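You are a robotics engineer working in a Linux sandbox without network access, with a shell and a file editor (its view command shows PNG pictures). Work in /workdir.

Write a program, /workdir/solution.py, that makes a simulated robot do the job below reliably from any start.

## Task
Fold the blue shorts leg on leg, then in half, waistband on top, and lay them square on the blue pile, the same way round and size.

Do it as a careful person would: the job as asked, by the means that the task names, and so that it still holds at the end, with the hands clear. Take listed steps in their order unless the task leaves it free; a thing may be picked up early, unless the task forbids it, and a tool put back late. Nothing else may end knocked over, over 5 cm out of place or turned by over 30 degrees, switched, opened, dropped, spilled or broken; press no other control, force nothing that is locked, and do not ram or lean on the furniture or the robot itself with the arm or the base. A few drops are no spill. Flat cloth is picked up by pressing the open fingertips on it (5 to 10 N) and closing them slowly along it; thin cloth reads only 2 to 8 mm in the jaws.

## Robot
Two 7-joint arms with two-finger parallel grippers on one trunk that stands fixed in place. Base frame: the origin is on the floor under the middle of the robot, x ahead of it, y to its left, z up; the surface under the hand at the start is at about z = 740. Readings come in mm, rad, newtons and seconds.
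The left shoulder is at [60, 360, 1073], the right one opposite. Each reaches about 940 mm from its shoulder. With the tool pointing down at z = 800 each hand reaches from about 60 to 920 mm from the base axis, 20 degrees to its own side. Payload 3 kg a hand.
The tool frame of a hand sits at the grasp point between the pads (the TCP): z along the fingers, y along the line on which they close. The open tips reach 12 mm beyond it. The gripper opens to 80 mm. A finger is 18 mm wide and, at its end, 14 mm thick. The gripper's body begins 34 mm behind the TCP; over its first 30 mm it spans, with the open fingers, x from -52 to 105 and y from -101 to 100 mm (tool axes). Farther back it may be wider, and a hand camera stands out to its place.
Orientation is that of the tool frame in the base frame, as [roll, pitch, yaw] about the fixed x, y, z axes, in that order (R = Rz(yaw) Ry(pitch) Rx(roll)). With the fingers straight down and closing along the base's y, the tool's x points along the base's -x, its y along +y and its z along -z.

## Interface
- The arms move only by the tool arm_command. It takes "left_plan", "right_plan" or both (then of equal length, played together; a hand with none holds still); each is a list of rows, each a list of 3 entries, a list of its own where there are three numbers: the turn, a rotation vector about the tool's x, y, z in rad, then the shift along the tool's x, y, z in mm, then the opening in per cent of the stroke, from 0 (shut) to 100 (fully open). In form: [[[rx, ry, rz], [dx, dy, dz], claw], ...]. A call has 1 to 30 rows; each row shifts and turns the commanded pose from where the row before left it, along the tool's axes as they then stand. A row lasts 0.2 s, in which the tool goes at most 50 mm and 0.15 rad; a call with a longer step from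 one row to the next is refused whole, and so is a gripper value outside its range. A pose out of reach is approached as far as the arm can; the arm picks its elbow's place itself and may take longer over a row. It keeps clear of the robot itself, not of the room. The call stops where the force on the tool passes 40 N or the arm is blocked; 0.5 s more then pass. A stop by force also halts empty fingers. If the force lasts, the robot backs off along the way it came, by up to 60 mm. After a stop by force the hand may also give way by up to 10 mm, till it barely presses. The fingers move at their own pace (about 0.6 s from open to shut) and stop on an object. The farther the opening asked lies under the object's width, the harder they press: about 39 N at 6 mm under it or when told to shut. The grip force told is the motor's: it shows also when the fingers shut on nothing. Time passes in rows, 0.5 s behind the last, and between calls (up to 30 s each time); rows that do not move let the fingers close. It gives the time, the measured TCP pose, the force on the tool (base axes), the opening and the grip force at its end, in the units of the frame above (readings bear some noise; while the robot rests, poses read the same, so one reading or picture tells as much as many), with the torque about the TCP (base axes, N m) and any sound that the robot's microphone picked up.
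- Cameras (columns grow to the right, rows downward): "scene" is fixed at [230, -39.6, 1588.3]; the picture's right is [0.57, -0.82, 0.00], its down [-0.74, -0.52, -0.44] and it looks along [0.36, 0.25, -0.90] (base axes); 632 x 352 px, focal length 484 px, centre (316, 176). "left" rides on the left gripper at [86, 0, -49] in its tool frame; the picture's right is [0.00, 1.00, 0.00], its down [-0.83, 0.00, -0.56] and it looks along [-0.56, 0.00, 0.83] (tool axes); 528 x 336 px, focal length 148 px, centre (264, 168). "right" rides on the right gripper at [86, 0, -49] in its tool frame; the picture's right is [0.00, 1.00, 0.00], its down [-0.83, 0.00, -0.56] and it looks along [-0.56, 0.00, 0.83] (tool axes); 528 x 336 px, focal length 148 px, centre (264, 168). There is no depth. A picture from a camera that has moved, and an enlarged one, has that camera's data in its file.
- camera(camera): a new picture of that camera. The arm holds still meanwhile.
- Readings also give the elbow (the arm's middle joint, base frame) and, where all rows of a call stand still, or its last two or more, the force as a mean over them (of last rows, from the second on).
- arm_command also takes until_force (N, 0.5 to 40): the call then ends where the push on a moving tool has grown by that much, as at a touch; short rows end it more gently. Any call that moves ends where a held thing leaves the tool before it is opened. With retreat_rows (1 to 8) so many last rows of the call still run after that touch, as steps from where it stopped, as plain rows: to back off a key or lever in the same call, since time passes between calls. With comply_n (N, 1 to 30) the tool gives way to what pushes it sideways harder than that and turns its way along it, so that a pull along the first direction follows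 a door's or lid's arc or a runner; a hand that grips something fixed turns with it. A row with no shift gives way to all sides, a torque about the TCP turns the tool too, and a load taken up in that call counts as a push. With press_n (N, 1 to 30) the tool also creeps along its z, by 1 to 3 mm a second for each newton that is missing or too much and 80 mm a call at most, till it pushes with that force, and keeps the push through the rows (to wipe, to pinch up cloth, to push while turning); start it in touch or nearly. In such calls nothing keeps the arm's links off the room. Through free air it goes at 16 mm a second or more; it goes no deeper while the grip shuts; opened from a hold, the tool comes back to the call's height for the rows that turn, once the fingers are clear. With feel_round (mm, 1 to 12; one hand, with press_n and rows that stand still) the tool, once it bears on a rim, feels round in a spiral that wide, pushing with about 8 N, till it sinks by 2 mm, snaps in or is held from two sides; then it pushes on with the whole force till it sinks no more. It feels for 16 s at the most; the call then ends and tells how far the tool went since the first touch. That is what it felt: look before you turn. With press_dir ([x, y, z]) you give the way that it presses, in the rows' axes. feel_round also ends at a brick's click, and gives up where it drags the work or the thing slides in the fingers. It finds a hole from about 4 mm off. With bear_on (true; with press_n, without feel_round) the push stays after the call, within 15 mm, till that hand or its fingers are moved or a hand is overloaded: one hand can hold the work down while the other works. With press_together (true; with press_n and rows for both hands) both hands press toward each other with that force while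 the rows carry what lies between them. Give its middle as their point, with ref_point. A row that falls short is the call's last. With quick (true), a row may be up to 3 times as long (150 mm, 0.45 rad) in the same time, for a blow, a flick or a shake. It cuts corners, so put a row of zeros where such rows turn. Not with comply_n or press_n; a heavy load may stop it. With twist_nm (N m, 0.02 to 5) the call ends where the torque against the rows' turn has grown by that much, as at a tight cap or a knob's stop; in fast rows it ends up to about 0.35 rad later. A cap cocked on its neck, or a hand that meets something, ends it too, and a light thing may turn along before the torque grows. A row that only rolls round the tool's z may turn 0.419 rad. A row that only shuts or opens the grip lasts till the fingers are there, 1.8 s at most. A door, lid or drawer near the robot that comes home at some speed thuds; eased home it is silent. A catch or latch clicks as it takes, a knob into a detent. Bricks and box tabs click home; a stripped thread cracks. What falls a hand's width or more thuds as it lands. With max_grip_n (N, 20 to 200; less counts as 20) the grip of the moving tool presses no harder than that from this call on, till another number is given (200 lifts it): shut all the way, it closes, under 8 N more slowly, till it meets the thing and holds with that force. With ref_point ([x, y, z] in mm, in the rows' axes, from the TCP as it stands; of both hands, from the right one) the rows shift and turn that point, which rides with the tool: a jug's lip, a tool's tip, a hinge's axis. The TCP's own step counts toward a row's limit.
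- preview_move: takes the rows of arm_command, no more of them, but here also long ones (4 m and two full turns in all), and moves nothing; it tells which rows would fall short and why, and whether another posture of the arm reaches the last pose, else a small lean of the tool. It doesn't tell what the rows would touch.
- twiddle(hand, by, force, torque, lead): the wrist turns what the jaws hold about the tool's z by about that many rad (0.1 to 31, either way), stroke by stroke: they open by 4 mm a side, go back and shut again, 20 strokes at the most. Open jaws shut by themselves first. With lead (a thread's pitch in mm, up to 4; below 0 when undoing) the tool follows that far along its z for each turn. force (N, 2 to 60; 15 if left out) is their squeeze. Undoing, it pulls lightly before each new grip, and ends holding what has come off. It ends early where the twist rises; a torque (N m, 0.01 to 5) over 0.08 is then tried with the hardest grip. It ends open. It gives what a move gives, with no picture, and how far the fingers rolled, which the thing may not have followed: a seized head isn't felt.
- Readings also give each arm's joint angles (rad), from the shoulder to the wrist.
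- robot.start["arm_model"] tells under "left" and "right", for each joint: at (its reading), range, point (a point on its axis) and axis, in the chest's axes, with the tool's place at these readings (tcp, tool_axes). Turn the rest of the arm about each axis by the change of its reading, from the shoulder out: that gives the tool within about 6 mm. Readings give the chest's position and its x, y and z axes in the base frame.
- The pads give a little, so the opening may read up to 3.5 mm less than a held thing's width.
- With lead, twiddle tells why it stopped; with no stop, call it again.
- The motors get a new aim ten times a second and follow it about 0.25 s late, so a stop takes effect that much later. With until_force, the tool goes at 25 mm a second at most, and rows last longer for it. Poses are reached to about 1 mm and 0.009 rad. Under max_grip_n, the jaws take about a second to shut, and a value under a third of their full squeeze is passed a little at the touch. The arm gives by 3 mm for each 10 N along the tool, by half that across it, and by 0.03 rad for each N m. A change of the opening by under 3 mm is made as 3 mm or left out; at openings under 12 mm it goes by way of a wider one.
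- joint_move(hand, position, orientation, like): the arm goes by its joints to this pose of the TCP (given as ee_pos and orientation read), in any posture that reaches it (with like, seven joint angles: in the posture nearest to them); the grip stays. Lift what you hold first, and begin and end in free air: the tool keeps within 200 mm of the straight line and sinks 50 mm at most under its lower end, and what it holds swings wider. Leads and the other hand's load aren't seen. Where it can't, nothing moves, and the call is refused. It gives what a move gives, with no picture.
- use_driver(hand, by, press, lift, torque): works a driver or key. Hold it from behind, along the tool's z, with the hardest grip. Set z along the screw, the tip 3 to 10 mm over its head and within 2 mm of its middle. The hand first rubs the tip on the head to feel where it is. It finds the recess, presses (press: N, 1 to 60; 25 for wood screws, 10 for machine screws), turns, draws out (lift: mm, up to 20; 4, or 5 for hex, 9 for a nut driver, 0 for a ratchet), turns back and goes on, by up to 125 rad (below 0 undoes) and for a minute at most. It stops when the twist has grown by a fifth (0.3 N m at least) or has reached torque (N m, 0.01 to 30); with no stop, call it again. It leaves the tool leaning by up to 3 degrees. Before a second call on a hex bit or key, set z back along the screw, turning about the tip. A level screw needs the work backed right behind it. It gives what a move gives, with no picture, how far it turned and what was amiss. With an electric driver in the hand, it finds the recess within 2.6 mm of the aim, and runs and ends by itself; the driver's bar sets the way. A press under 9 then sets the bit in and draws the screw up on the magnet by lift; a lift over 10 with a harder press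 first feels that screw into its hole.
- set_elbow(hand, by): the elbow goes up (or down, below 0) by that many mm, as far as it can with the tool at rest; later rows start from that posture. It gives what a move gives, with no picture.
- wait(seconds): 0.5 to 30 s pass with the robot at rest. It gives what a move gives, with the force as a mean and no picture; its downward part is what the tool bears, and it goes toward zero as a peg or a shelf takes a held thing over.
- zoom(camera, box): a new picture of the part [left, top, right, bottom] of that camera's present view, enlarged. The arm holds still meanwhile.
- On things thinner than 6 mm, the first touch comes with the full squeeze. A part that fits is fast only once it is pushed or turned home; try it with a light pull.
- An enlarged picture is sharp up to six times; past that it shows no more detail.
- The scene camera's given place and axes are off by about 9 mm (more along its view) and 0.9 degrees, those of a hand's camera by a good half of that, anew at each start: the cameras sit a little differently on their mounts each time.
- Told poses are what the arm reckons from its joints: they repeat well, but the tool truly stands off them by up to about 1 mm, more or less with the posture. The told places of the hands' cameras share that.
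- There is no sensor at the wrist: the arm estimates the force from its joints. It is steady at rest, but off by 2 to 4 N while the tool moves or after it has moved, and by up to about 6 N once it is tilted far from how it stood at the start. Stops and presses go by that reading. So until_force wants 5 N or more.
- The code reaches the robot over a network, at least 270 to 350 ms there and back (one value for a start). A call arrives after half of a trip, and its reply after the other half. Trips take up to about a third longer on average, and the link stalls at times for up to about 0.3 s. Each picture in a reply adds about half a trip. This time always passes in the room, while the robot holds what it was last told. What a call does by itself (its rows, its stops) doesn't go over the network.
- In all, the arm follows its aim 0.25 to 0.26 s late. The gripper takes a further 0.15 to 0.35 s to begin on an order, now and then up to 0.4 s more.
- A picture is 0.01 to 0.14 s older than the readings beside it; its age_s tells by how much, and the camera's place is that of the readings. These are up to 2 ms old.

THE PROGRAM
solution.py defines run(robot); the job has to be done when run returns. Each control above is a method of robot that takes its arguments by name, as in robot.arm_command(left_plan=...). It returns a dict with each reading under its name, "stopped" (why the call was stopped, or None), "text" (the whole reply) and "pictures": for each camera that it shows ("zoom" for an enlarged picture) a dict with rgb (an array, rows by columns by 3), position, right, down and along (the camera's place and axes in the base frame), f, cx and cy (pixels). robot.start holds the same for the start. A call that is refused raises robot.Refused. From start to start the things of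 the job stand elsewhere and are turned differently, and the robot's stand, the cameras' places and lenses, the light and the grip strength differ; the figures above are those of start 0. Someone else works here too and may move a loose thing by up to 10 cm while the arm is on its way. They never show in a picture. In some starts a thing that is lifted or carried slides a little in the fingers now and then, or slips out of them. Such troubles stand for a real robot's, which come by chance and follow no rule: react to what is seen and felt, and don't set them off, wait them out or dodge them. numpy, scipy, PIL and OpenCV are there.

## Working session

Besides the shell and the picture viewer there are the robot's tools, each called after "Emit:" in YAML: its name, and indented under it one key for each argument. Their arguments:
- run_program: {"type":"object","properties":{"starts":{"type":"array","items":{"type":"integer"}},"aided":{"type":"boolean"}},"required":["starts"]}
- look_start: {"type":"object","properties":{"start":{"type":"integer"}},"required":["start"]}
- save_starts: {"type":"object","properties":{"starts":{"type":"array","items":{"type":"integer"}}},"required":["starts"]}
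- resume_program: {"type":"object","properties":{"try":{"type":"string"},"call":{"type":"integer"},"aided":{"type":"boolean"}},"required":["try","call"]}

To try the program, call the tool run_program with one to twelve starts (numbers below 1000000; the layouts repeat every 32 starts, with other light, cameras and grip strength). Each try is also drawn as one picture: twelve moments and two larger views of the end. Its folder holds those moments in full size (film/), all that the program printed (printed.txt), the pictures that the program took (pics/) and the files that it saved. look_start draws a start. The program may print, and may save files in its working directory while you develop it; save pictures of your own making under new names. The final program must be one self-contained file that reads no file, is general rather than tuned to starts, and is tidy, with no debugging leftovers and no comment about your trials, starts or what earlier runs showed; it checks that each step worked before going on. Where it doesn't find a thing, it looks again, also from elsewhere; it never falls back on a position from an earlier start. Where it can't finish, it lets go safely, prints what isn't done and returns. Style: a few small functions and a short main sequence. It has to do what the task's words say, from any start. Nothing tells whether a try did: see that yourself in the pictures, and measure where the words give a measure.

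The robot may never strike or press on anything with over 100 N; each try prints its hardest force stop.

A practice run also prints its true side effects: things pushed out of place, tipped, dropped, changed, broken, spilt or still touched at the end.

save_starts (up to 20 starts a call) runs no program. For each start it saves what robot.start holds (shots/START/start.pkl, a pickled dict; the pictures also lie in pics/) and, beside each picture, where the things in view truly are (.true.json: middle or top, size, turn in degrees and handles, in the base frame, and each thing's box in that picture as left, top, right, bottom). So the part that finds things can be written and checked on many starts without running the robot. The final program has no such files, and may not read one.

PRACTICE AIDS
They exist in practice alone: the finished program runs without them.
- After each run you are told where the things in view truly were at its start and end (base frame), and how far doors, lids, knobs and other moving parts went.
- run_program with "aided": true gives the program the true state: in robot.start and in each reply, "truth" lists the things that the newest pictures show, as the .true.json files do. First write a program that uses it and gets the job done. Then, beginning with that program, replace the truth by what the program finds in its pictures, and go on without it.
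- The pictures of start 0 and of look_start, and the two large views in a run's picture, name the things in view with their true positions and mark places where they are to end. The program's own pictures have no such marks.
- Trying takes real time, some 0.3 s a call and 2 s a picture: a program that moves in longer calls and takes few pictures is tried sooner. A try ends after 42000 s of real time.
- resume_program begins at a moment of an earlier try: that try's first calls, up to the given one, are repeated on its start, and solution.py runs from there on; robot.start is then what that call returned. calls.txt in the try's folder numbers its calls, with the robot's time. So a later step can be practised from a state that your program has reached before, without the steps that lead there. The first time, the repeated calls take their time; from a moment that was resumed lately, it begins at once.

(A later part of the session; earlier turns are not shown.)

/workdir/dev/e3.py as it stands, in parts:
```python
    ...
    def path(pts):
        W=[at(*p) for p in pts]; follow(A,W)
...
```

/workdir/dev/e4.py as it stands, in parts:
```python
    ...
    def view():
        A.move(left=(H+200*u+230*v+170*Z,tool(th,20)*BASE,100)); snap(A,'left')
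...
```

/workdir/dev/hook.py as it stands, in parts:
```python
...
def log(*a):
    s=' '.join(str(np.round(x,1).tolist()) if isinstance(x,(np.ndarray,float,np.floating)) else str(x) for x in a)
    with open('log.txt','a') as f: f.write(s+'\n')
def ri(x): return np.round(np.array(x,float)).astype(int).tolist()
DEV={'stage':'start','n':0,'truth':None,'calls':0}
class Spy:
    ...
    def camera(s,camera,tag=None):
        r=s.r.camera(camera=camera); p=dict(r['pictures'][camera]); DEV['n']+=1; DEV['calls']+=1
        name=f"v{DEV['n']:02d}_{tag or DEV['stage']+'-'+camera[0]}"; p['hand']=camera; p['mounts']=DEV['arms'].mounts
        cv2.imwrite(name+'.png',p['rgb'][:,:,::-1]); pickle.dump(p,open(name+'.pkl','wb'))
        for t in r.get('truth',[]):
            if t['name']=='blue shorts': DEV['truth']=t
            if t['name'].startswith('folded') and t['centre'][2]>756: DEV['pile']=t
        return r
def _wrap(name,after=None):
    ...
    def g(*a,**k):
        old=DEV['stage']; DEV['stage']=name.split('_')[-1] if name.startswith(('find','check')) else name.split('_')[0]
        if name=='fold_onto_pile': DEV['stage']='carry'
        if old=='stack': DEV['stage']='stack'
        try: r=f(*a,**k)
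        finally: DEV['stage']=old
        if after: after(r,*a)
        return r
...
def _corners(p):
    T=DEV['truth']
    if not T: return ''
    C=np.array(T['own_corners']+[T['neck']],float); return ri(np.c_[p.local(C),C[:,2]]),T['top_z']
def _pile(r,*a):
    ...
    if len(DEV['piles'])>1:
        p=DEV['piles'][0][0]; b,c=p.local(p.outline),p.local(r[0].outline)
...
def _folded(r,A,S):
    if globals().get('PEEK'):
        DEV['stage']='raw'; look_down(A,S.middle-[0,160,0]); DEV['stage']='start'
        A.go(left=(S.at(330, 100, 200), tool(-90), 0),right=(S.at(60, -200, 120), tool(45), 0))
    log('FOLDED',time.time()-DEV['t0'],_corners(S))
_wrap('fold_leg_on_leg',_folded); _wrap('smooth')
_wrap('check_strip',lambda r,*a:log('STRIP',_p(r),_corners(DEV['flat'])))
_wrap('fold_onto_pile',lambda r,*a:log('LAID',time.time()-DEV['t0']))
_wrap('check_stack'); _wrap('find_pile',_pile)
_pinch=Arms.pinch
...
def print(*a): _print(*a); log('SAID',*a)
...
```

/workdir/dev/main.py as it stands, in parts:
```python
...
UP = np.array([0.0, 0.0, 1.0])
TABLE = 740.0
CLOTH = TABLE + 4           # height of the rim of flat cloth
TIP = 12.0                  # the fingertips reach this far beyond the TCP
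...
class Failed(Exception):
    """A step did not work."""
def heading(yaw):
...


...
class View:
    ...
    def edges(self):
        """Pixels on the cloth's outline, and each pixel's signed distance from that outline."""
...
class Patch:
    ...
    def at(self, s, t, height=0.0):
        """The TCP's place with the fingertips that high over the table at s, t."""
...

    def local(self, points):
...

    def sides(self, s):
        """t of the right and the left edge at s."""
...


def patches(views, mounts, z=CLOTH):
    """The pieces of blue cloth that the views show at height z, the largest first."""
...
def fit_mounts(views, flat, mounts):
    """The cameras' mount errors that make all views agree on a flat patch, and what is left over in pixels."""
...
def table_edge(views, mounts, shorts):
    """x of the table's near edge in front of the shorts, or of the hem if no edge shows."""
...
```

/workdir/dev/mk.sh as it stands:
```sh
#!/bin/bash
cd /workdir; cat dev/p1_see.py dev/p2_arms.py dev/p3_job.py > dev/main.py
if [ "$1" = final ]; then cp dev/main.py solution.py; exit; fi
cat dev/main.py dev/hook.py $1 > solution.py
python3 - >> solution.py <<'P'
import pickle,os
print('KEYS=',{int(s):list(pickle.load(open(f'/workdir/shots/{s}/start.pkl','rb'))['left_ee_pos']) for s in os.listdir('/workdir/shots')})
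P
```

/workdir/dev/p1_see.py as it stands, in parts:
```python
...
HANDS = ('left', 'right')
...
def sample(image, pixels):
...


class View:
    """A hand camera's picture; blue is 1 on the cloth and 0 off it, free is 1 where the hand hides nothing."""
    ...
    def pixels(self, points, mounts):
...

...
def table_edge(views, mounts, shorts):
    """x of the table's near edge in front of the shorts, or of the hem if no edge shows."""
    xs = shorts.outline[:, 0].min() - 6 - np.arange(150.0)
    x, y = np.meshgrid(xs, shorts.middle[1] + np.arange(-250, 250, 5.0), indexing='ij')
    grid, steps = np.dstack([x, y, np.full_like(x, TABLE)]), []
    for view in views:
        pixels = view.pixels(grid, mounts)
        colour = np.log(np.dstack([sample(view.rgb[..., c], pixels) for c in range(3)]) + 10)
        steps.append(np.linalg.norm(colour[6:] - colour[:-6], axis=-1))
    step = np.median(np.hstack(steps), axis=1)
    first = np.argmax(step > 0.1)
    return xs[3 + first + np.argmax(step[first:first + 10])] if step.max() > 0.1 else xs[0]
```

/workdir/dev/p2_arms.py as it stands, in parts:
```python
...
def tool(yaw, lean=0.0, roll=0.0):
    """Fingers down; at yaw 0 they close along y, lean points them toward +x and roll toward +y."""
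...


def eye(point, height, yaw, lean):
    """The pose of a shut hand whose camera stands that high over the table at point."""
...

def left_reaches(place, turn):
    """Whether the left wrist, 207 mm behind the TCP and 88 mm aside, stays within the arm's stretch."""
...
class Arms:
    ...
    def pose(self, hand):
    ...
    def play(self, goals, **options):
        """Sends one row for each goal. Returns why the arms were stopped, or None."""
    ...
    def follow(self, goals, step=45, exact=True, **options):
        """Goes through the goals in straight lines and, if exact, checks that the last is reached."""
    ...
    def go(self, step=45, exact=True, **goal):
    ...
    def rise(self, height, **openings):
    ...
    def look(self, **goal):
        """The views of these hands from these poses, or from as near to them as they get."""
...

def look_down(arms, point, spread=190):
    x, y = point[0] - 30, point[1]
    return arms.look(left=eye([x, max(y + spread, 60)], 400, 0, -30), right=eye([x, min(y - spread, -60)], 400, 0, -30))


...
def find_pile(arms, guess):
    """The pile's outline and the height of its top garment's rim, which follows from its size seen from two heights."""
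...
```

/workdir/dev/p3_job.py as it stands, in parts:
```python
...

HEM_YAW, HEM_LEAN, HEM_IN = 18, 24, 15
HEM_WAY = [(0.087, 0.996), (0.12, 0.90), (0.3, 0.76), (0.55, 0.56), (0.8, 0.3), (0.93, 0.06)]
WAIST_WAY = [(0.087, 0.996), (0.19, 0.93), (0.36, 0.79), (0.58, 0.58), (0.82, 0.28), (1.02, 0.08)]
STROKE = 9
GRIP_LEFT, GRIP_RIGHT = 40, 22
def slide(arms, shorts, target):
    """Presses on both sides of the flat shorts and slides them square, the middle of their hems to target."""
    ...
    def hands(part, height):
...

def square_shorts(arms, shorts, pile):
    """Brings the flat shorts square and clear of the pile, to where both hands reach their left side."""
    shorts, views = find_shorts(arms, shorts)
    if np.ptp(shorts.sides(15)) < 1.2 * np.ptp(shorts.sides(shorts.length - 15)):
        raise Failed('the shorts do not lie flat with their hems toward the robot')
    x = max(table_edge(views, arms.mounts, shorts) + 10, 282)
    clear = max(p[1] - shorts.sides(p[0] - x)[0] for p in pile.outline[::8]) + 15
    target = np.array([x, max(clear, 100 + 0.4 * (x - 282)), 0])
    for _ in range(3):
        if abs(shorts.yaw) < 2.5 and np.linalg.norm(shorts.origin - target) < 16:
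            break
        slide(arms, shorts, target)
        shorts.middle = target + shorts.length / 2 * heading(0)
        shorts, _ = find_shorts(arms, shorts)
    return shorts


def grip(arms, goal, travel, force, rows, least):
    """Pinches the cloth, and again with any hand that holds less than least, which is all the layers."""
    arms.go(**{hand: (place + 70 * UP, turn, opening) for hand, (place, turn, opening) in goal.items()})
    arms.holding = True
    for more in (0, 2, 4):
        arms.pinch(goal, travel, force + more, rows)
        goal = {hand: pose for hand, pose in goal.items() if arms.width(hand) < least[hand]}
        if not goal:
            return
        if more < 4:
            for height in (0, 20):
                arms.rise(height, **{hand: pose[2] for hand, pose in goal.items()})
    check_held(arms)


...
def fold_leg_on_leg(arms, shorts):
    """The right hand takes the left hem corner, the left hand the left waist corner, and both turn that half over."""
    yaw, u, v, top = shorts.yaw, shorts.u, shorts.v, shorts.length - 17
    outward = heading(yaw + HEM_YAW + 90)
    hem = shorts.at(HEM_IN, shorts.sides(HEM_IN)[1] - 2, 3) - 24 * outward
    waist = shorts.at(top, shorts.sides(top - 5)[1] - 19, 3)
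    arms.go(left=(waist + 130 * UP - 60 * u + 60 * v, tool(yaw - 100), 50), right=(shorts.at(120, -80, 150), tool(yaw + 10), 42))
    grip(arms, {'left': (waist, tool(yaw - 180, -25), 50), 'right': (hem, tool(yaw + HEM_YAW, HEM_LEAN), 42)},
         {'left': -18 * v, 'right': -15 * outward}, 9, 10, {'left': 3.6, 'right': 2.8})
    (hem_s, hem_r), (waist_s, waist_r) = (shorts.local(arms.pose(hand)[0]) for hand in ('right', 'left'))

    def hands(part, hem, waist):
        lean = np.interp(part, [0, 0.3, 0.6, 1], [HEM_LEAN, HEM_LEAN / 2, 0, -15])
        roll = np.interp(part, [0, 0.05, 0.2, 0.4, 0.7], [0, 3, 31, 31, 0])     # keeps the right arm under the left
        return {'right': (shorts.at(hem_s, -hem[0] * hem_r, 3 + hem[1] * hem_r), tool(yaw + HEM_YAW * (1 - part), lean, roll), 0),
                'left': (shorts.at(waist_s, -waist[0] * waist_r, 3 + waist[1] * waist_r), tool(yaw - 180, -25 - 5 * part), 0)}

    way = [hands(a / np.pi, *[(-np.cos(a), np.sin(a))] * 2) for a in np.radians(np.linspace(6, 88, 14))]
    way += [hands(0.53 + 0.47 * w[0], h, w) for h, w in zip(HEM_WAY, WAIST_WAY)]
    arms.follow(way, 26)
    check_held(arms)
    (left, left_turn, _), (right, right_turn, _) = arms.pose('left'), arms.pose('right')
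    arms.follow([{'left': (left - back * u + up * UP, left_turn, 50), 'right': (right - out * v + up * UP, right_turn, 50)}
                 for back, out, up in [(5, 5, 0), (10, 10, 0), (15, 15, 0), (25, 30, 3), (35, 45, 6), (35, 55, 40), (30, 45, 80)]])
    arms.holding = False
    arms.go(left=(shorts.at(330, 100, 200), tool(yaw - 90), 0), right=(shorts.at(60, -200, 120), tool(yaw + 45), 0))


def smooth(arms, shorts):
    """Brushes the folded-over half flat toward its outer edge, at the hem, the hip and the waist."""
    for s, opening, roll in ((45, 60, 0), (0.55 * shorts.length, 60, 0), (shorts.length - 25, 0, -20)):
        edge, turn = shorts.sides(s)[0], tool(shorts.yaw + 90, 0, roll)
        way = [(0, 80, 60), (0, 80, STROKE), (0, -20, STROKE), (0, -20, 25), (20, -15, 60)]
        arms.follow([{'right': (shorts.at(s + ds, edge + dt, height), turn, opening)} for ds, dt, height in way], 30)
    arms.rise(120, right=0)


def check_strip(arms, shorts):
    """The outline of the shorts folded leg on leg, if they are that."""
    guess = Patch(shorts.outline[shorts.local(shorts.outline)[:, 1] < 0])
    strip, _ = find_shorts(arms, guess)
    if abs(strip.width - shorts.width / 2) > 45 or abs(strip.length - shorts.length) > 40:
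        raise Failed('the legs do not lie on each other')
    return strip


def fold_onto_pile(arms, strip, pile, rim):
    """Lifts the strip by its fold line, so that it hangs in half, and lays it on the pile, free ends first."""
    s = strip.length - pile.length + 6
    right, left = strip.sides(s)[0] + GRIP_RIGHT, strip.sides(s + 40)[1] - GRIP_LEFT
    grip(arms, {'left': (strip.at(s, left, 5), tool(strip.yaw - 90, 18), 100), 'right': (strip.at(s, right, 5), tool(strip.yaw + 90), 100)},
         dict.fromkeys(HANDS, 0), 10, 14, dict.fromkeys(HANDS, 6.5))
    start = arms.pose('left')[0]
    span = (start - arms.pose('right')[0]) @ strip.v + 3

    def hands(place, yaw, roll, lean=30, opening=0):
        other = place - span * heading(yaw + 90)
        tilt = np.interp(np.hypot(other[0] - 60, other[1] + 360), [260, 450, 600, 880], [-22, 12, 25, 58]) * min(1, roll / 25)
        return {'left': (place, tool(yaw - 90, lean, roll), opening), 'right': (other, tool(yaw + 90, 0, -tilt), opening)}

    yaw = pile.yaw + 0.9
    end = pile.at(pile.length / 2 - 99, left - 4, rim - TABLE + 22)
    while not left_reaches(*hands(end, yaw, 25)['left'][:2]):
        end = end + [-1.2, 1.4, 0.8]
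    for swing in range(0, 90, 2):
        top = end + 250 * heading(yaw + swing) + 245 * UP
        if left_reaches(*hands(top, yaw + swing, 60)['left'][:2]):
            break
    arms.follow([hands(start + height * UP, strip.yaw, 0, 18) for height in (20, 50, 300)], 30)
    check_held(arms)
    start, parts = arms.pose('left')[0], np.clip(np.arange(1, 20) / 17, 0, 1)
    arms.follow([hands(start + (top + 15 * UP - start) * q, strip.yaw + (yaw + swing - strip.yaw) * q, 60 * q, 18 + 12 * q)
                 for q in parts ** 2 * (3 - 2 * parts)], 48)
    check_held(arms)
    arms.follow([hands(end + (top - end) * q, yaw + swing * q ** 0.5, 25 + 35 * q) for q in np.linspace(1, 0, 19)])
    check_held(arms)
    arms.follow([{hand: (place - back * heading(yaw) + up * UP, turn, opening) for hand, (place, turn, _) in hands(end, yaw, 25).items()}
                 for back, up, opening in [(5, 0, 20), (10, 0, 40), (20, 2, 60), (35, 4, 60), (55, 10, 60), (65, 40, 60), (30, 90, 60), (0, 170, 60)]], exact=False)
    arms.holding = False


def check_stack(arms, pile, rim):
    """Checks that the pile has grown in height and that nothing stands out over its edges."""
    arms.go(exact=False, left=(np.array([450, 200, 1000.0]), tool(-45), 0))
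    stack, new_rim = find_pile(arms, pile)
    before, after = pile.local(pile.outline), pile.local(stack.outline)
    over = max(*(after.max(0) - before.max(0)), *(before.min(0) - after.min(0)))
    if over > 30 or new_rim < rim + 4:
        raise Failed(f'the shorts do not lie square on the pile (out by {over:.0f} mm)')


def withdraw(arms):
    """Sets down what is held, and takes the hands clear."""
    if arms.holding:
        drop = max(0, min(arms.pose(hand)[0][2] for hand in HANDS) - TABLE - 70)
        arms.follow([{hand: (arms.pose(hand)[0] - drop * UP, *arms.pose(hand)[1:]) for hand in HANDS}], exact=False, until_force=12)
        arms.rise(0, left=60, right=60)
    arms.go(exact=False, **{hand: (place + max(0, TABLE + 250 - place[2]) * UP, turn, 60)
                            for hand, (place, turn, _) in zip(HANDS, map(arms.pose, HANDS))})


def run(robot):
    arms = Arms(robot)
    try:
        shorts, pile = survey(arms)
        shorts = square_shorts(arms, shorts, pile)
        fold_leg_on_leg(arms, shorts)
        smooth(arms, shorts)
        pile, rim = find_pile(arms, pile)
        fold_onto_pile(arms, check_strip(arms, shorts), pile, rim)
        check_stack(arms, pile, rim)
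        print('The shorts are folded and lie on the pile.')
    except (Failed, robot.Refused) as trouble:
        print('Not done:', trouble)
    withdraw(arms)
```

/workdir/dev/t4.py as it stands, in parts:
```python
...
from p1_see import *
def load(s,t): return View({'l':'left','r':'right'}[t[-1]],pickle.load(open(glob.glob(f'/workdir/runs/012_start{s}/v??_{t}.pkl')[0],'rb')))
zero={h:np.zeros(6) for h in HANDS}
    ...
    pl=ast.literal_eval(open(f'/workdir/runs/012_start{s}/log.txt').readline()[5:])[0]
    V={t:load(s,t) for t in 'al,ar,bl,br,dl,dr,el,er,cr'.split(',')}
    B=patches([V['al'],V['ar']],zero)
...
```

View /workdir/dev/a.png

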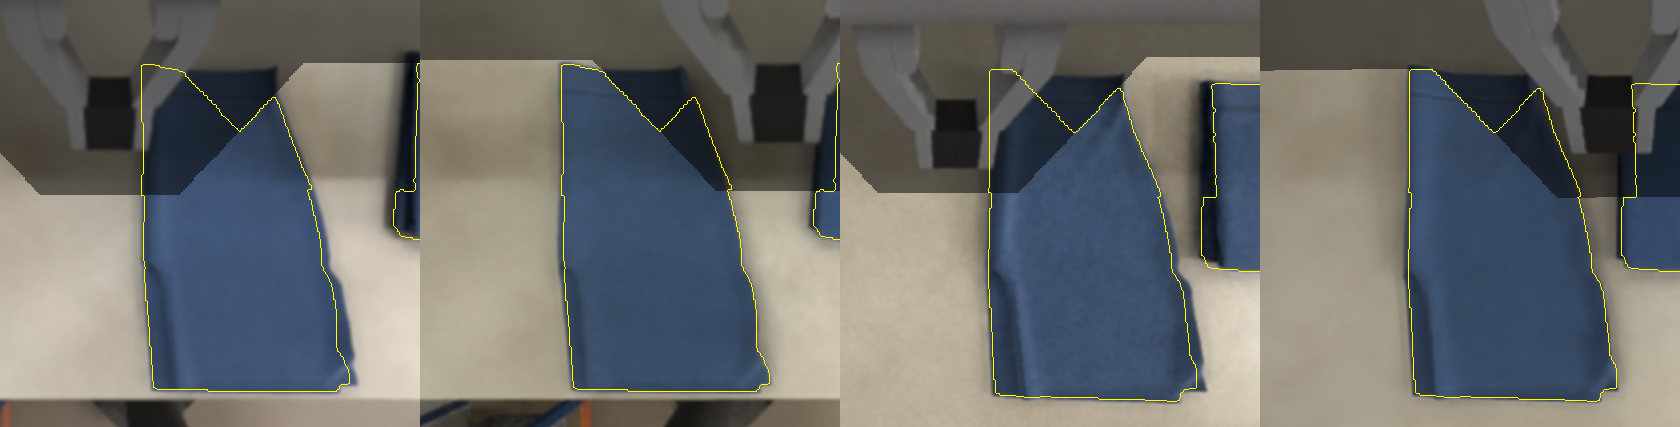

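```bash
cd /workdir; grep -E "^at|^case" runs/012_start{15,16,17,19,21,30}/log.txt | cut -d: -f2 | cut -c1-75 | paste - -
python3 - <<'E'
p=open('dev/p2_arms.py').read()
a=p.index("def look_down(")
p=p[:a]+'''def look_across(arms, point):
    """Both hands' views of what lies about point, from its left and its right."""
    return arms.look(left=eye(point + [0, 245, 0], 400, -90, -6), right=eye(point - [0, 245, 0], 400, 90, -6))


def survey(arms):
    """Finds the shorts and the pile, and calibrates the hand cameras on the shorts' outline."""
    for x, y in ((520, 25), (600, 120), (480, -100)):
        views = arms.look(left=eye([x, y + 275], 420, 0, -28), right=eye([x, y - 275], 420, 0, -28))
        found = patches(views, arms.mounts)
        if len(found) < 2:
            continue
        shorts, pile = found[0].middle, found[1].middle
        views += arms.look(left=eye(shorts + [-20, 380, 0], 330, 30, -28), right=eye(shorts + [0, -190, 0], 360, 90, -34))
        views += arms.look(left=eye(shorts + [0, 150, 0], 330, -90, -34), right=eye(pile + [0, 50, 0], 400, 90, -34))
        views += look_across(arms, shorts)
        mounts, misfit = fit_mounts(views, found[0], arms.mounts)
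        if misfit < 1.0:
            arms.mounts = mounts
            return found[:2]
    raise Failed('the shorts and the pile were not found')


def nearest(views, mounts, z, point):
    return min(patches(views, mounts, z), key=lambda patch: np.linalg.norm(patch.middle - point), default=None)


def find(arms, look, point, z):
    """The cloth about point and the views of it; looks again until the views are centred on it."""
    for _ in range(3):
        views = look(arms, point)
        patch = nearest(views, arms.mounts, z, point)
        if patch and np.linalg.norm(patch.middle - point) < 40:
            return patch, views
        point = patch.middle if patch else point + [50, 50, 0]
    raise Failed('the cloth was not found again')


def look_at_pile(arms, point, height=400):
    return arms.look(right=eye(point + [0, 75, 0], height, 90, -34))


def measure_pile(arms, point):
    """The pile's outline, and the height of its top garment's rim, from its length as seen from two heights."""
    far, (high,) = find(arms, look_at_pile, point, CLOTH)
    near, (low,) = find(arms, lambda arms, point: look_at_pile(arms, point, 260), far.middle, CLOTH)
    heights = [view.camera(arms.mounts)[0][2] - CLOTH for view in (high, low)]
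    rim = CLOTH + np.clip((far.length - near.length) / (far.length / heights[0] - near.length / heights[1]), 0, 120)
    return nearest([high], arms.mounts, rim, far.middle), rim
'''
open('dev/p2_arms.py','w').write(p)

p=open('dev/p3_job.py').read()
p=p.replace("HEM_YAW, HEM_LEAN, HEM_IN = 18, 24, 15","HEM_YAW, HEM_LEAN, HEM_IN, END_ROLL, SLACK, ARC = 28, 26, 12, 0, 0, 1.0")
p=p.replace("HEM_WAY = [(0.087, 0.996), (0.12, 0.90), (0.3, 0.76), (0.55, 0.56), (0.8, 0.3), (0.93, 0.06)]","HEM_WAY = [(0.087, 0.98), (0.12, 0.90), (0.3, 0.76), (0.55, 0.56), (0.8, 0.3), (0.95, 0.06)]")
p=p.replace("STROKE = 9","STROKE = 11\nEND_Z = 31")
a=p.index("def square_shorts("); b=p.index("def grip(")
p=p[:a]+'''def work_place(shorts, pile, edge):
    """Where the middle of the hems is to lie: on the table, clear of the pile, and so that the arms can cross over it."""
    for x in max(edge + 10, 285) + np.arange(0, 60, 5):
        y = max(100 + 0.4 * (x - 285), *(p[1] - shorts.sides(p[0] - x)[0] + 15 for p in pile.outline[::8]))
        if y < 115 + x - 285:
            break
    return np.array([x, y, 0])


def square_shorts(arms, shorts, pile):
    """Brings the flat shorts square to the robot at the work place."""
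    shorts, views = find(arms, look_across, shorts.middle, CLOTH)
    if np.ptp(shorts.sides(15)) < 1.2 * np.ptp(shorts.sides(shorts.length - 15)):
        raise Failed('the shorts do not lie flat with their hems toward the robot')
    target = work_place(shorts, pile, table_edge(views, arms.mounts, shorts))
    for _ in range(3):
        if abs(shorts.yaw) < 2.5 and np.linalg.norm(shorts.origin - target) < 16:
            break
        slide(arms, shorts, target)
        shorts, _ = find(arms, look_across, target + shorts.length / 2 * heading(0), CLOTH)
    return shorts


'''+p[b:]
p=p.replace("roll = np.interp(part, [0, 0.05, 0.2, 0.4, 0.7], [0, 3, 31, 31, 0])","roll = np.interp(part, [0, 0.05, 0.2, 0.4, 0.7], [0, 3, 31, 31, END_ROLL])")
p=p.replace("(shorts.at(hem_s, -hem[0]","(shorts.at(hem_s + SLACK * np.sin(np.pi * part), -hem[0]")
p=p.replace("*[(-np.cos(a), np.sin(a))] * 2)","*[(-np.cos(a), ARC * np.sin(a))] * 2)")
a=p.index("def smooth("); b=p.index("def fold_onto_pile")
p=p[:a]+'''def smooth(arms, shorts):
    """At the hem, the hip and the waist, the left hand holds the layers down and the right brushes the top one outward."""
    for s, opening in ((50, 60), (0.55 * shorts.length, 60), (shorts.length - 50, 60)):
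        edge, far = shorts.sides(s)[0], np.interp(s, [250, 430], [0, 12])
        pin, brush = tool(shorts.yaw - 90, 18), tool(shorts.yaw + 90, 0, -far)
        t = min(edge + 80, -150)
        arms.go(left=(shorts.at(s, t + 125, 50), pin, 40), right=(shorts.at(s, t, 60), brush, opening))
        arms.go(25, left=(shorts.at(s, t + 125, 16), pin, 40))
        arms.play([{'left': arms.pose('left')}] * 6, press_n=6)
        way = [(0, t, STROKE + far / 2), (0, edge - 20, STROKE + far / 2), (0, edge - 20, 25), (20, edge - 15, 60)]
        arms.follow([{'right': (shorts.at(s + ds, t, height), brush, opening)} for ds, t, height in way], 30)
        arms.rise(45, left=40)
    arms.rise(120, left=0, right=0)


def check_strip(arms, shorts):
    """The outline of the shorts folded leg on leg, if they are that."""
    strip, _ = find(arms, look_across, shorts.middle - shorts.width / 4 * shorts.v, CLOTH + 8)
    if abs(strip.width - shorts.width / 2) > 45 or abs(strip.length - shorts.length) > 40:
        raise Failed('the legs do not lie on each other')
    return strip


'''+p[b:]
p=p.replace('''        return {'left': (place, tool(yaw - 90, lean, roll), opening), 'right': (other, tool(yaw + 90, 0, -tilt), opening)}
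''','''        return {'left': (place, tool(yaw - 90, lean, roll), opening), 'right': (other, tool(yaw + 90, 0, -tilt), opening)}

    def above(goal, opening=0):
        """The goal with each hand raised by as much as its lower finger dips, tilted and opened."""
        return {hand: (place + (abs(turn.as_matrix()[2, :2]) @ [9, 14 + 0.4 * opening]) * UP, turn, opening)
                for hand, (place, turn, _) in goal.items()}
''')
p=p.replace("left - 4, rim - TABLE + 22)","left - 4, rim - TABLE - TIP + END_Z)")
p=p.replace("while not left_reaches(*hands(end, yaw, 25)['left'][:2])","while not left_reaches(*above(hands(end, yaw, 25))['left'][:2])")
p=p.replace("[hands(end + (top - end) * q, yaw + swing * q ** 0.5, 25 + 35 * q) for q","[above(hands(end + (top - end) * q, yaw + swing * q ** 0.5, 25 + 35 * q)) for q")
p=p.replace("+ 245 * UP","+ 235 * UP").replace("top + 15 * UP","top + 30 * UP")
p=p.replace("in hands(end, yaw, 25).items()}","in above(hands(end, yaw, 25), opening).items()}")
a=p.index("def check_stack("); b=p.index("def withdraw")
p=p[:a]+'''def check_stack(arms, pile, rim):
    """Checks that nothing stands out over the pile's edges."""
    arms.go(exact=False, left=(np.array([450, 200, 1000.0]), tool(-45), 0))
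    stack, _ = find(arms, look_at_pile, pile.middle, rim + 12)
    before, after = pile.local(pile.outline), pile.local(stack.outline)
    over = max(*(after.max(0) - before.max(0)), *(before.min(0) - after.min(0)))
    if over > 25:
        raise Failed(f'the shorts do not lie square on the pile (out by {over:.0f} mm)')
    return stack


'''+p[b:]
p=p.replace("pile, rim = find_pile(arms, pile)","pile, rim = measure_pile(arms, pile.middle)")
open('dev/p3_job.py','w').write(p)

p=open('dev/hook.py').read()
p=p.replace("name.startswith(('find','check'))","name.startswith(('measure','check'))")
p=p.replace("_wrap('check_stack'); _wrap('find_pile',_pile)","""_wrap('check_stack'); _wrap('measure_pile',_pile)
_find=find
def find(A,look,pt,z):
    r=_find(A,look,pt,z)
    if DEV['stage']=='stack': _pile((r[0],z))
    return r""")
p=p.replace("look_down(A,S.middle-[0,160,0])","A.look(right=eye(S.middle-[0,200,0],400,90,-6),left=(S.at(330,260,200),tool(-90),0)) if 0 else (A.go(left=(S.at(330,260,200),tool(-90),0)),A.look(right=eye(S.middle-[0,200,0],400,90,-6)))")
p=p.replace("        A.go(left=(S.at(330, 100, 200), tool(-90), 0),right=(S.at(60, -200, 120), tool(45), 0))\n","")
p=p.replace("_corners(DEV['flat'])))","_corners(DEV['flat']),ri([r.sides(20),r.sides(212),r.sides(252),r.sides(r.length-20)])))")
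open('dev/hook.py','w').write(p)
E
cat > dev/v15.py <<'E'
IDS=[0,2,6,9,10,15,16,19,20,21,25,30]
def variant(s):
    k=IDS.index(s)
    v=dict(PEEK=1,END_ROLL=[0,22][k%2],SLACK=[0,10][k//2%2],END_Z=[31,27][k//6])
    if k//4==1: v.update(WAIST_WAY=[(0.087, 0.98), (0.12, 0.90), (0.3, 0.76), (0.55, 0.56), (0.8, 0.3), (1.02, 0.08)])
    if k//4==2: v.update(ARC=0.94,HEM_WAY=[(0.08, 0.93), (0.14, 0.88), (0.3, 0.76), (0.55, 0.56), (0.8, 0.3), (0.95, 0.06)],WAIST_WAY=[(0.087, 0.94), (0.19, 0.9), (0.36, 0.79), (0.58, 0.58), (0.82, 0.28), (1.02, 0.08)])
    return v
E
dev/mk.sh dev/v15.py; for s in 0 2 6 9 10 15 16 19 20 21 25 30; do echo "== $s $(IK=1 python3 dev/fake2.py $s 2>&1 | grep -v 'are folded\|^calls' | head -5 | cut -c1-110 | tr '\n' '|') $(grep SQUARE /tmp/fk/log.txt | cut -c7-20)"; done
```

```text
at | [734, 245, 765] Fz0.6 w0.0 | [300, 353, 765] Fz0.0 w0.0 	case 275 80 30 99.8 [347.0, 351.0, 1229.0]
at | [733, 277, 765] Fz-2.6 w0.0 | [301, 384, 765] Fz-0.3 w0.0 	case 275 110 30 71.6 [346.0, 366.2, 1231.1]
at | [733, 301, 765] Fz-1.8 w0.0 | [302, 408, 765] Fz-1.0 w0.0 	case 275 135 30 47.9 [344.8, 375.1, 1233.0]
at | [733, 327, 765] Fz0.0 w0.0 | [299, 433, 764] Fz-0.3 w0.0 	case 275 160 30 24.2 [343.1, 383.0, 1233.9]
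at | [791, 291, 765] Fz-0.5 w0.0 | [358, 398, 765] Fz3.2 w0.0 	case 333 125 30 41.8 [361.0, 392.0, 1195.1]
at | [790, 317, 764] Fz0.2 w0.0 | [358, 423, 765] Fz1.6 w0.0 	case 333 150 30 18.5 [358.9, 413.9, 1193.0]
== 0   o[341, 122] y
== 2   o[285, 100] y
== 6 carry 46 right ik 7 joint 4 [ 283. -470.  846.] [-0.25 -0.26 -0.21  3.04 -0.3   0.58 -1.78]|carry 46 right too near 206 [ 348. -468.  976.]|  o[296, 125] y
== 9   o[284, 100] y
== 10   o[288, 101] y
== 15 fold 13 right reach margin 4 [359. 435. 765.]|fold 14 right reach margin 4 [370. 423. 756.]|  o[340, 146] y
== 16   o[302, 132] y
== 19   o[338, 120] y
== 20   o[288, 101] y
== 21   o[288, 102] y
== 25 fold 12 right reach margin 2 [407. 431. 825.]|fold 13 right ik 15 joint 2 [403. 429. 765.] [ 1.33  1.34 -0.28  0.83 -0.07  0.67  0.88]|fold 13 right reach margin -4 [403. 429. 765.]|fold 14 right ik 10 joint 2 [403. 429. 765.] [ 1.25  1.67 -0.28  0.21 -0.06  0.95  0.85]|fold 14 right reach margin -4 [414. 417. 756.]|  o[384, 139] y
== 30   o[296, 122] y
```

```bash
cd /workdir; python3 - <<'E'
p=open('dev/p1_see.py').read()
p=p.replace('''        steps.append(np.linalg.norm(colour[6:] - colour[:-6], axis=-1))
    step = np.median(np.hstack(steps), axis=1)
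''','''        clear = sample(view.free, pixels).all(axis=0)
        steps.append(np.linalg.norm(colour[6:] - colour[:-6], axis=-1)[:, clear])
    step = np.median(np.hstack(steps + [np.zeros((len(xs) - 6, 1))]), axis=1)
''')
open('dev/p1_see.py','w').write(p)
p=open('dev/p3_job.py').read()
a=p.index("def work_place("); b=p.index("def square_shorts(")
p=p[:a]+p[b:]
p=p.replace('''    target = work_place(shorts, pile, table_edge(views, arms.mounts, shorts))
''','''    x = max(table_edge(views, arms.mounts, shorts) + 10, 285)
    clear = max(p[1] - shorts.sides(p[0] - x)[0] for p in pile.outline[::8]) + 15
    target = np.array([x, max(clear, 100 + 0.4 * (x - 285)), 0])
''').replace("Brings the flat shorts square to the robot at the work place.","Brings the flat shorts square and clear of the pile, to where both hands reach their left side.")
p=p.replace("= 28, 26, 12, 0, 0, 1.0","= 30, 26, 12, 0, 0, 1.0")
open('dev/p3_job.py','w').write(p)
E
dev/mk.sh dev/v15.py; for s in 0 2 6 9 10 15 16 19 20 21 25 30; do echo "== $s $(IK=1 python3 dev/fake2.py $s 2>&1 | grep -v 'are folded\|^calls' | head -5 | cut -c1-110 | tr '\n' '|') $(grep SQUARE /tmp/fk/log.txt | cut -c7-20)"; done
```

```text
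== 0   o[341, 122] y
== 2   o[285, 100] y
== 6 carry 46 right ik 7 joint 4 [ 283. -470.  846.] [-0.25 -0.26 -0.22  3.04 -0.3   0.58 -1.78]|carry 46 right too near 206 [ 348. -468.  976.]|  o[291, 125] y
== 9   o[284, 100] y
== 10   o[288, 101] y
== 15 fold 13 right reach margin 5 [360. 435. 765.]|fold 14 right reach margin 5 [371. 424. 756.]|  o[340, 146] y
== 16   o[288, 129] y
== 19   o[338, 120] y
== 20   o[288, 101] y
== 21   o[288, 102] y
== 25   o[338, 121] y
== 30   o[285, 120] y
```

```bash
cd /workdir; python3 dev/fake2.py 0 >/dev/null; python3 - <<'E'
import sys,glob,pickle; sys.path.insert(0,'dev')
from p1_see import *
P=[pickle.load(open(f,'rb')) for f in sorted(glob.glob('/tmp/fk/v0[9]_square*.pkl')+glob.glob('/tmp/fk/v10_square*.pkl'))]
V=[View(p['hand'],p) for p in P]; m=P[0]['mounts']; S=patches(V,m)[0]; print(S.origin,S.outline[:,0].min(),table_edge(V,m,S))
xs = S.outline[:, 0].min() - 6 - np.arange(150.0)
x, y = np.meshgrid(xs, S.middle[1] + np.arange(-250, 250, 5.0), indexing='ij'); grid=np.dstack([x, y, np.full_like(x, TABLE)])
for v in V:
    px=v.pixels(grid,m); c=np.log(np.dstack([sample(v.rgb[..., c], px) for c in range(3)]) + 10); clear=sample(v.free,px).all(axis=0)
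    print(clear.sum(),np.median(np.linalg.norm(c[6:]-c[:-6],axis=-1)[:,clear],axis=1)[:70:3].round(2))
E
```

```text
[340.92161349  70.03524883   0.        ] 340.0 331.0
88 [0.07 0.   0.   0.   0.   0.   0.   0.   0.   0.   0.   0.   0.   0.
 0.   0.04 0.24 0.6  0.68 0.34 0.07 0.   0.   0.  ]
88 [0.11 0.01 0.   0.   0.   0.   0.   0.   0.   0.   0.   0.   0.   0.
 0.   0.04 0.22 0.59 0.68 0.34 0.08 0.   0.   0.  ]
```

```bash
cd /workdir; python3 - <<'E'
p=open('dev/p1_see.py').read()
p=p.replace('''    first = np.argmax(step > 0.1)
''','''    step[:np.argmax(np.diff(step) > 0)] = 0     # the blur of the hem
    first = np.argmax(step > 0.1)
''')
open('dev/p1_see.py','w').write(p)
E
python3 - <<'E'
import sys,glob,pickle; sys.path.insert(0,'/workdir/dev')
from p1_see import *
def load(s,t): return View({'l':'left','r':'right'}[t[-1]],pickle.load(open(glob.glob(f'/workdir/runs/012_start{s}/v??_{t}.pkl')[0],'rb')))
zero={h:np.zeros(6) for h in HANDS}
for s in [1,2,6,8,9,14,15,16,17,19,21,30]:
    V={t:load(s,t) for t in 'al,ar,bl,br,cl,dl,dr,el,er'.split(',')}
    B=patches([V['al'],V['ar']],zero); m,res=fit_mounts([V[t] for t in 'al,ar,bl,br,dl,dr,el,er'.split(',')],B[0],zero)
    S=patches([V['el'],V['er']],m)[0]; print(s,table_edge([V['cl'],V['dr']],m,S),table_edge([V['el'],V['er']],m,S),S.outline[:,0].min(),end=' | ')
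E
dev/mk.sh dev/v15.py; for s in 0 15; do echo "== $s $(IK=1 python3 dev/fake2.py $s 2>&1 | grep -v 'are folded\|^calls' | head -5 | cut -c1-110 | tr '\n' '|') $(grep SQUARE /tmp/fk/log.txt | cut -c7-20)"; done
```

```text
1 280.0 280.0 340.0 | 2 231.0 231.0 282.0 | 6 230.0 230.0 288.0 | 8 229.0 260.0 266.0 | 9 231.0 230.0 258.0 | 14 281.0 294.0 300.0 | 15 281.0 281.0 338.0 | 16 232.0 233.0 296.0 | 17 278.0 279.0 312.0 | 19 330.0 331.0 348.0 | 21 227.0 230.0 316.0 | 30 231.0 231.0 290.0 | == 0   o[288, 101] y
== 15   o[288, 138] y
```

Emit:
run_program:
  starts: [0,2,6,9,10,15,16,19,20,21,25,30]
  aided: true

```text
start 0: the program ran to its end; ended at 165 s after 75 calls; force stops 0; side effects: none; picture: runs/015_start0/film.png
truly, at the start (base frame, mm): blue shorts middle [578.0, 70.0, 743.0], its own corners (two of the hem, then the upper outer ends) [[340.0, 387.0, 746.0], [340.0, -247.0, 746.0], [820.0, -128.0, 747.0], [819.0, 265.0, 751.0]], the middle of its top edge [820.0, 70.0, 742.0], 100% lying open; folded blue shorts middle [525.0, -464.0, 764.0], turned -83.0 degrees; folded blue shorts middle [518.0, -462.0, 748.0], turned -86.0 degrees
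truly, at the end (base frame, mm): blue shorts middle [512.0, -444.0, 783.0], its own corners (two of the hem, then the upper outer ends) [[594.0, -596.0, 773.0], [630.0, -581.0, 781.0], [664.0, -479.0, 774.0], [657.0, -486.0, 789.0]], the middle of its top edge [640.0, -297.0, 792.0], 30% lying open; folded blue shorts middle [525.0, -464.0, 764.0], turned -83.0 degrees; folded blue shorts middle [518.0, -462.0, 748.0], turned -86.0 degrees
The shorts are folded and lie on the pile.

start 2: the program ran to its end; ended at 137 s after 67 calls; force stops 0; side effects: none; picture: runs/015_start2/film.png
truly, at the start (base frame, mm): blue shorts middle [533.0, 110.0, 743.0], its own corners (two of the hem, then the upper outer ends) [[309.0, 437.0, 746.0], [282.0, -196.0, 746.0], [766.0, -98.0, 747.0], [782.0, 294.0, 751.0]], the middle of its top edge [775.0, 100.0, 742.0], 100% lying open; folded blue shorts middle [496.0, -472.0, 764.0], turned -97.0 degrees; folded blue shorts middle [490.0, -464.0, 748.0], turned -100.0 degrees
truly, at the end (base frame, mm): blue shorts middle [489.0, -444.0, 782.0], its own corners (two of the hem, then the upper outer ends) [[552.0, -610.0, 766.0], [572.0, -597.0, 781.0], [629.0, -513.0, 775.0], [614.0, -535.0, 790.0]], the middle of its top edge [652.0, -349.0, 789.0], 31% lying open; folded blue shorts middle [496.0, -472.0, 764.0], turned -97.0 degrees; folded blue shorts middle [490.0, -464.0, 748.0], turned -100.0 degrees
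The shorts are folded and lie on the pile.

start 6: the program ran to its end; ended at 153 s after 68 calls; force stops 0; side effects: none; picture: runs/015_start6/film.png
truly, at the start (base frame, mm): blue shorts middle [528.0, 170.0, 743.0], its own corners (two of the hem, then the upper outer ends) [[290.0, 487.0, 746.0], [290.0, -147.0, 746.0], [770.0, -28.0, 747.0], [769.0, 365.0, 751.0]], the middle of its top edge [770.0, 170.0, 742.0], 100% lying open; folded blue shorts middle [443.0, -354.0, 764.0], turned -89.0 degrees; folded blue shorts middle [435.0, -357.0, 748.0], turned -91.0 degrees
truly, at the end (base frame, mm): blue shorts middle [435.0, -361.0, 783.0], its own corners (two of the hem, then the upper outer ends) [[505.0, -463.0, 773.0], [534.0, -517.0, 768.0], [585.0, -414.0, 774.0], [570.0, -432.0, 796.0]], the middle of its top edge [584.0, -245.0, 789.0], 30% lying open; folded blue shorts middle [451.0, -374.0, 764.0], turned -85.0 degrees; folded blue shorts middle [440.0, -366.0, 748.0], turned -90.0 degrees
The shorts are folded and lie on the pile.

start 9: the program ran to its end; ended at 149 s after 68 calls; force stops 0; side effects: none; picture: runs/015_start9/film.png
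truly, at the start (base frame, mm): blue shorts middle [505.0, 187.0, 743.0], its own corners (two of the hem, then the upper outer ends) [[278.0, 512.0, 747.0], [257.0, -122.0, 746.0], [740.0, -19.0, 747.0], [752.0, 373.0, 751.0]], the middle of its top edge [747.0, 179.0, 742.0], 100% lying open; folded blue shorts middle [523.0, -397.0, 764.0], turned -85.0 degrees; folded blue shorts middle [516.0, -396.0, 748.0], turned -87.0 degrees
truly, at the end (base frame, mm): blue shorts middle [511.0, -377.0, 781.0], its own corners (two of the hem, then the upper outer ends) [[591.0, -527.0, 773.0], [618.0, -516.0, 789.0], [659.0, -427.0, 774.0], [656.0, -432.0, 795.0]], the middle of its top edge [655.0, -246.0, 789.0], 30% lying open; folded blue shorts middle [523.0, -397.0, 764.0], turned -85.0 degrees; folded blue shorts middle [516.0, -396.0, 748.0], turned -87.0 degrees
The shorts are folded and lie on the pile.

start 10: the program ran to its end; ended at 146 s after 67 calls; force stops 0; side effects: none; picture: runs/015_start10/film.png
truly, at the start (base frame, mm): blue shorts middle [563.0, 101.0, 743.0], its own corners (two of the hem, then the upper outer ends) [[322.0, 416.0, 746.0], [329.0, -218.0, 746.0], [807.0, -94.0, 747.0], [802.0, 298.0, 751.0]], the middle of its top edge [805.0, 104.0, 742.0], 100% lying open; folded blue shorts middle [506.0, -449.0, 764.0], turned -101.0 degrees; folded blue shorts middle [503.0, -439.0, 748.0], turned -103.0 degrees
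truly, at the end (base frame, mm): blue shorts middle [506.0, -419.0, 781.0], its own corners (two of the hem, then the upper outer ends) [[564.0, -592.0, 771.0], [589.0, -575.0, 775.0], [635.0, -502.0, 773.0], [621.0, -518.0, 797.0]], the middle of its top edge [674.0, -338.0, 789.0], 31% lying open; folded blue shorts middle [506.0, -449.0, 764.0], turned -101.0 degrees; folded blue shorts middle [503.0, -439.0, 748.0], turned -103.0 degrees
The shorts are folded and lie on the pile.

start 15: the program ran to its end; ended at 79 s after 38 calls; force stops 0; side effects: none; picture: runs/015_start15/film.png
truly, at the start (base frame, mm): blue shorts middle [578.0, 170.0, 743.0], its own corners (two of the hem, then the upper outer ends) [[340.0, 487.0, 746.0], [340.0, -147.0, 746.0], [820.0, -28.0, 747.0], [819.0, 365.0, 751.0]], the middle of its top edge [820.0, 170.0, 742.0], 100% lying open
truly, at the end (base frame, mm): blue shorts middle [531.0, 15.0, 746.0], its own corners (two of the hem, then the upper outer ends) [[297.0, -102.0, 757.0], [294.0, -173.0, 742.0], [773.0, -55.0, 745.0], [755.0, -10.0, 768.0]], the middle of its top edge [773.0, 144.0, 742.0], 54% lying open; folded blue shorts middle [591.0, -346.0, 764.0], turned -106.0 degrees; folded blue shorts middle [592.0, -334.0, 748.0], turned -109.0 degrees
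Not done: a move ended 104 mm short (out of reach)

start 16: the program ran to its end; ended at 145 s after 67 calls; force stops 1, the hardest at 55 N; side effects: none; picture: runs/015_start16/film.png
truly, at the start (base frame, mm): blue shorts middle [559.0, 220.0, 743.0], its own corners (two of the hem, then the upper outer ends) [[344.0, 553.0, 746.0], [300.0, -79.0, 747.0], [786.0, 6.0, 747.0], [813.0, 397.0, 751.0]], the middle of its top edge [800.0, 203.0, 742.0], 100% lying open; folded blue shorts middle [522.0, -339.0, 764.0], turned -88.0 degrees; folded blue shorts middle [514.0, -340.0, 748.0], turned -90.0 degrees
truly, at the end (base frame, mm): blue shorts middle [530.0, -229.0, 796.0], its own corners (two of the hem, then the upper outer ends) [[457.0, -204.0, 778.0], [455.0, -253.0, 773.0], [578.0, -374.0, 790.0], [613.0, -345.0, 774.0]], the middle of its top edge [648.0, -216.0, 786.0], 15% lying open; folded blue shorts middle [522.0, -339.0, 764.0], turned -88.0 degrees; folded blue shorts middle [514.0, -340.0, 748.0], turned -90.0 degrees
The shorts are folded and lie on the pile.

start 19: the program ran to its end; ended at 159 s after 68 calls; force stops 0; side effects: none; picture: runs/015_start19/film.png
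truly, at the start (base frame, mm): blue shorts middle [625.0, 177.0, 743.0], its own corners (two of the hem, then the upper outer ends) [[351.0, 463.0, 746.0], [427.0, -166.0, 746.0], [889.0, 9.0, 747.0], [841.0, 399.0, 751.0]], the middle of its top edge [865.0, 206.0, 742.0], 100% lying open
truly, at the end (base frame, mm): blue shorts middle [684.0, -412.0, 783.0], its own corners (two of the hem, then the upper outer ends) [[760.0, -471.0, 773.0], [808.0, -551.0, 765.0], [824.0, -478.0, 775.0], [826.0, -466.0, 805.0]], the middle of its top edge [820.0, -284.0, 782.0], 30% lying open; folded blue shorts middle [695.0, -447.0, 764.0], turned -86.0 degrees; folded blue shorts middle [688.0, -447.0, 748.0], turned -89.0 degrees
The shorts are folded and lie on the pile.

start 20: the program ran to its end; ended at 88 s after 42 calls; force stops 0; side effects: none; picture: runs/015_start20/film.png
truly, at the start (base frame, mm): blue shorts middle [572.0, 222.0, 743.0], its own corners (two of the hem, then the upper outer ends) [[337.0, 542.0, 746.0], [331.0, -92.0, 746.0], [811.0, 21.0, 747.0], [815.0, 414.0, 751.0]], the middle of its top edge [814.0, 220.0, 742.0], 100% lying open; folded blue shorts middle [478.0, -407.0, 764.0], turned -86.0 degrees
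truly, at the end (base frame, mm): blue shorts middle [532.0, -35.0, 746.0], its own corners (two of the hem, then the upper outer ends) [[309.0, -152.0, 759.0], [290.0, -208.0, 743.0], [768.0, -97.0, 745.0], [770.0, -68.0, 769.0]], the middle of its top edge [772.0, 98.0, 752.0], 51% lying open; folded blue shorts middle [478.0, -407.0, 764.0], turned -86.0 degrees; folded blue shorts middle [471.0, -407.0, 748.0], turned -89.0 degrees
Not done: a move ended 104 mm short (out of reach)

start 21: the program ran to its end; ended at 167 s after 81 calls; force stops 0; side effects: none; picture: runs/015_start21/film.png
truly, at the start (base frame, mm): blue shorts middle [570.0, 161.0, 743.0], its own corners (two of the hem, then the upper outer ends) [[350.0, 491.0, 746.0], [316.0, -143.0, 746.0], [800.0, -50.0, 747.0], [821.0, 343.0, 751.0]], the middle of its top edge [812.0, 148.0, 742.0], 100% lying open; folded blue shorts middle [546.0, -412.0, 764.0], turned -105.0 degrees
truly, at the end (base frame, mm): blue shorts middle [537.0, -390.0, 781.0], its own corners (two of the hem, then the upper outer ends) [[587.0, -553.0, 772.0], [591.0, -564.0, 789.0], [655.0, -492.0, 775.0], [634.0, -503.0, 795.0]], the middle of its top edge [711.0, -332.0, 800.0], 29% lying open; folded blue shorts middle [546.0, -413.0, 764.0], turned -105.0 degrees; folded blue shorts middle [546.0, -401.0, 748.0], turned -107.0 degrees
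The shorts are folded and lie on the pile.

start 25: the program ran to its end; ended at 146 s after 67 calls; force stops 0; side effects: none; picture: runs/015_start25/film.png
truly, at the start (base frame, mm): blue shorts middle [620.0, 112.0, 743.0], its own corners (two of the hem, then the upper outer ends) [[381.0, 428.0, 747.0], [383.0, -206.0, 747.0], [862.0, -85.0, 747.0], [860.0, 307.0, 751.0]], the middle of its top edge [862.0, 113.0, 742.0], 100% lying open; folded blue shorts middle [603.0, -481.0, 764.0], turned -84.0 degrees; folded blue shorts middle [596.0, -480.0, 748.0], turned -86.0 degrees
truly, at the end (base frame, mm): blue shorts middle [588.0, -456.0, 782.0], its own corners (two of the hem, then the upper outer ends) [[693.0, -604.0, 772.0], [710.0, -590.0, 779.0], [734.0, -494.0, 774.0], [732.0, -510.0, 791.0]], the middle of its top edge [719.0, -321.0, 786.0], 30% lying open; folded blue shorts middle [603.0, -481.0, 764.0], turned -84.0 degrees; folded blue shorts middle [596.0, -480.0, 748.0], turned -86.0 degrees
The shorts are folded and lie on the pile.

start 30: the program ran to its end; ended at 151 s after 71 calls; force stops 0; side effects: none; picture: runs/015_start30/film.png
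truly, at the start (base frame, mm): blue shorts middle [528.0, 170.0, 743.0], its own corners (two of the hem, then the upper outer ends) [[290.0, 487.0, 746.0], [290.0, -147.0, 746.0], [770.0, -28.0, 747.0], [769.0, 365.0, 751.0]], the middle of its top edge [770.0, 170.0, 742.0], 100% lying open; folded blue shorts middle [534.0, -373.0, 764.0], turned -109.0 degrees; folded blue shorts middle [537.0, -360.0, 748.0], turned -111.0 degrees
truly, at the end (base frame, mm): blue shorts middle [527.0, -355.0, 782.0], its own corners (two of the hem, then the upper outer ends) [[559.0, -518.0, 770.0], [566.0, -541.0, 778.0], [639.0, -465.0, 776.0], [618.0, -469.0, 799.0]], the middle of its top edge [706.0, -303.0, 798.0], 30% lying open; folded blue shorts middle [534.0, -373.0, 764.0], turned -109.0 degrees; folded blue shorts middle [537.0, -360.0, 748.0], turned -111.0 degrees
The shorts are folded and lie on the pile.
```

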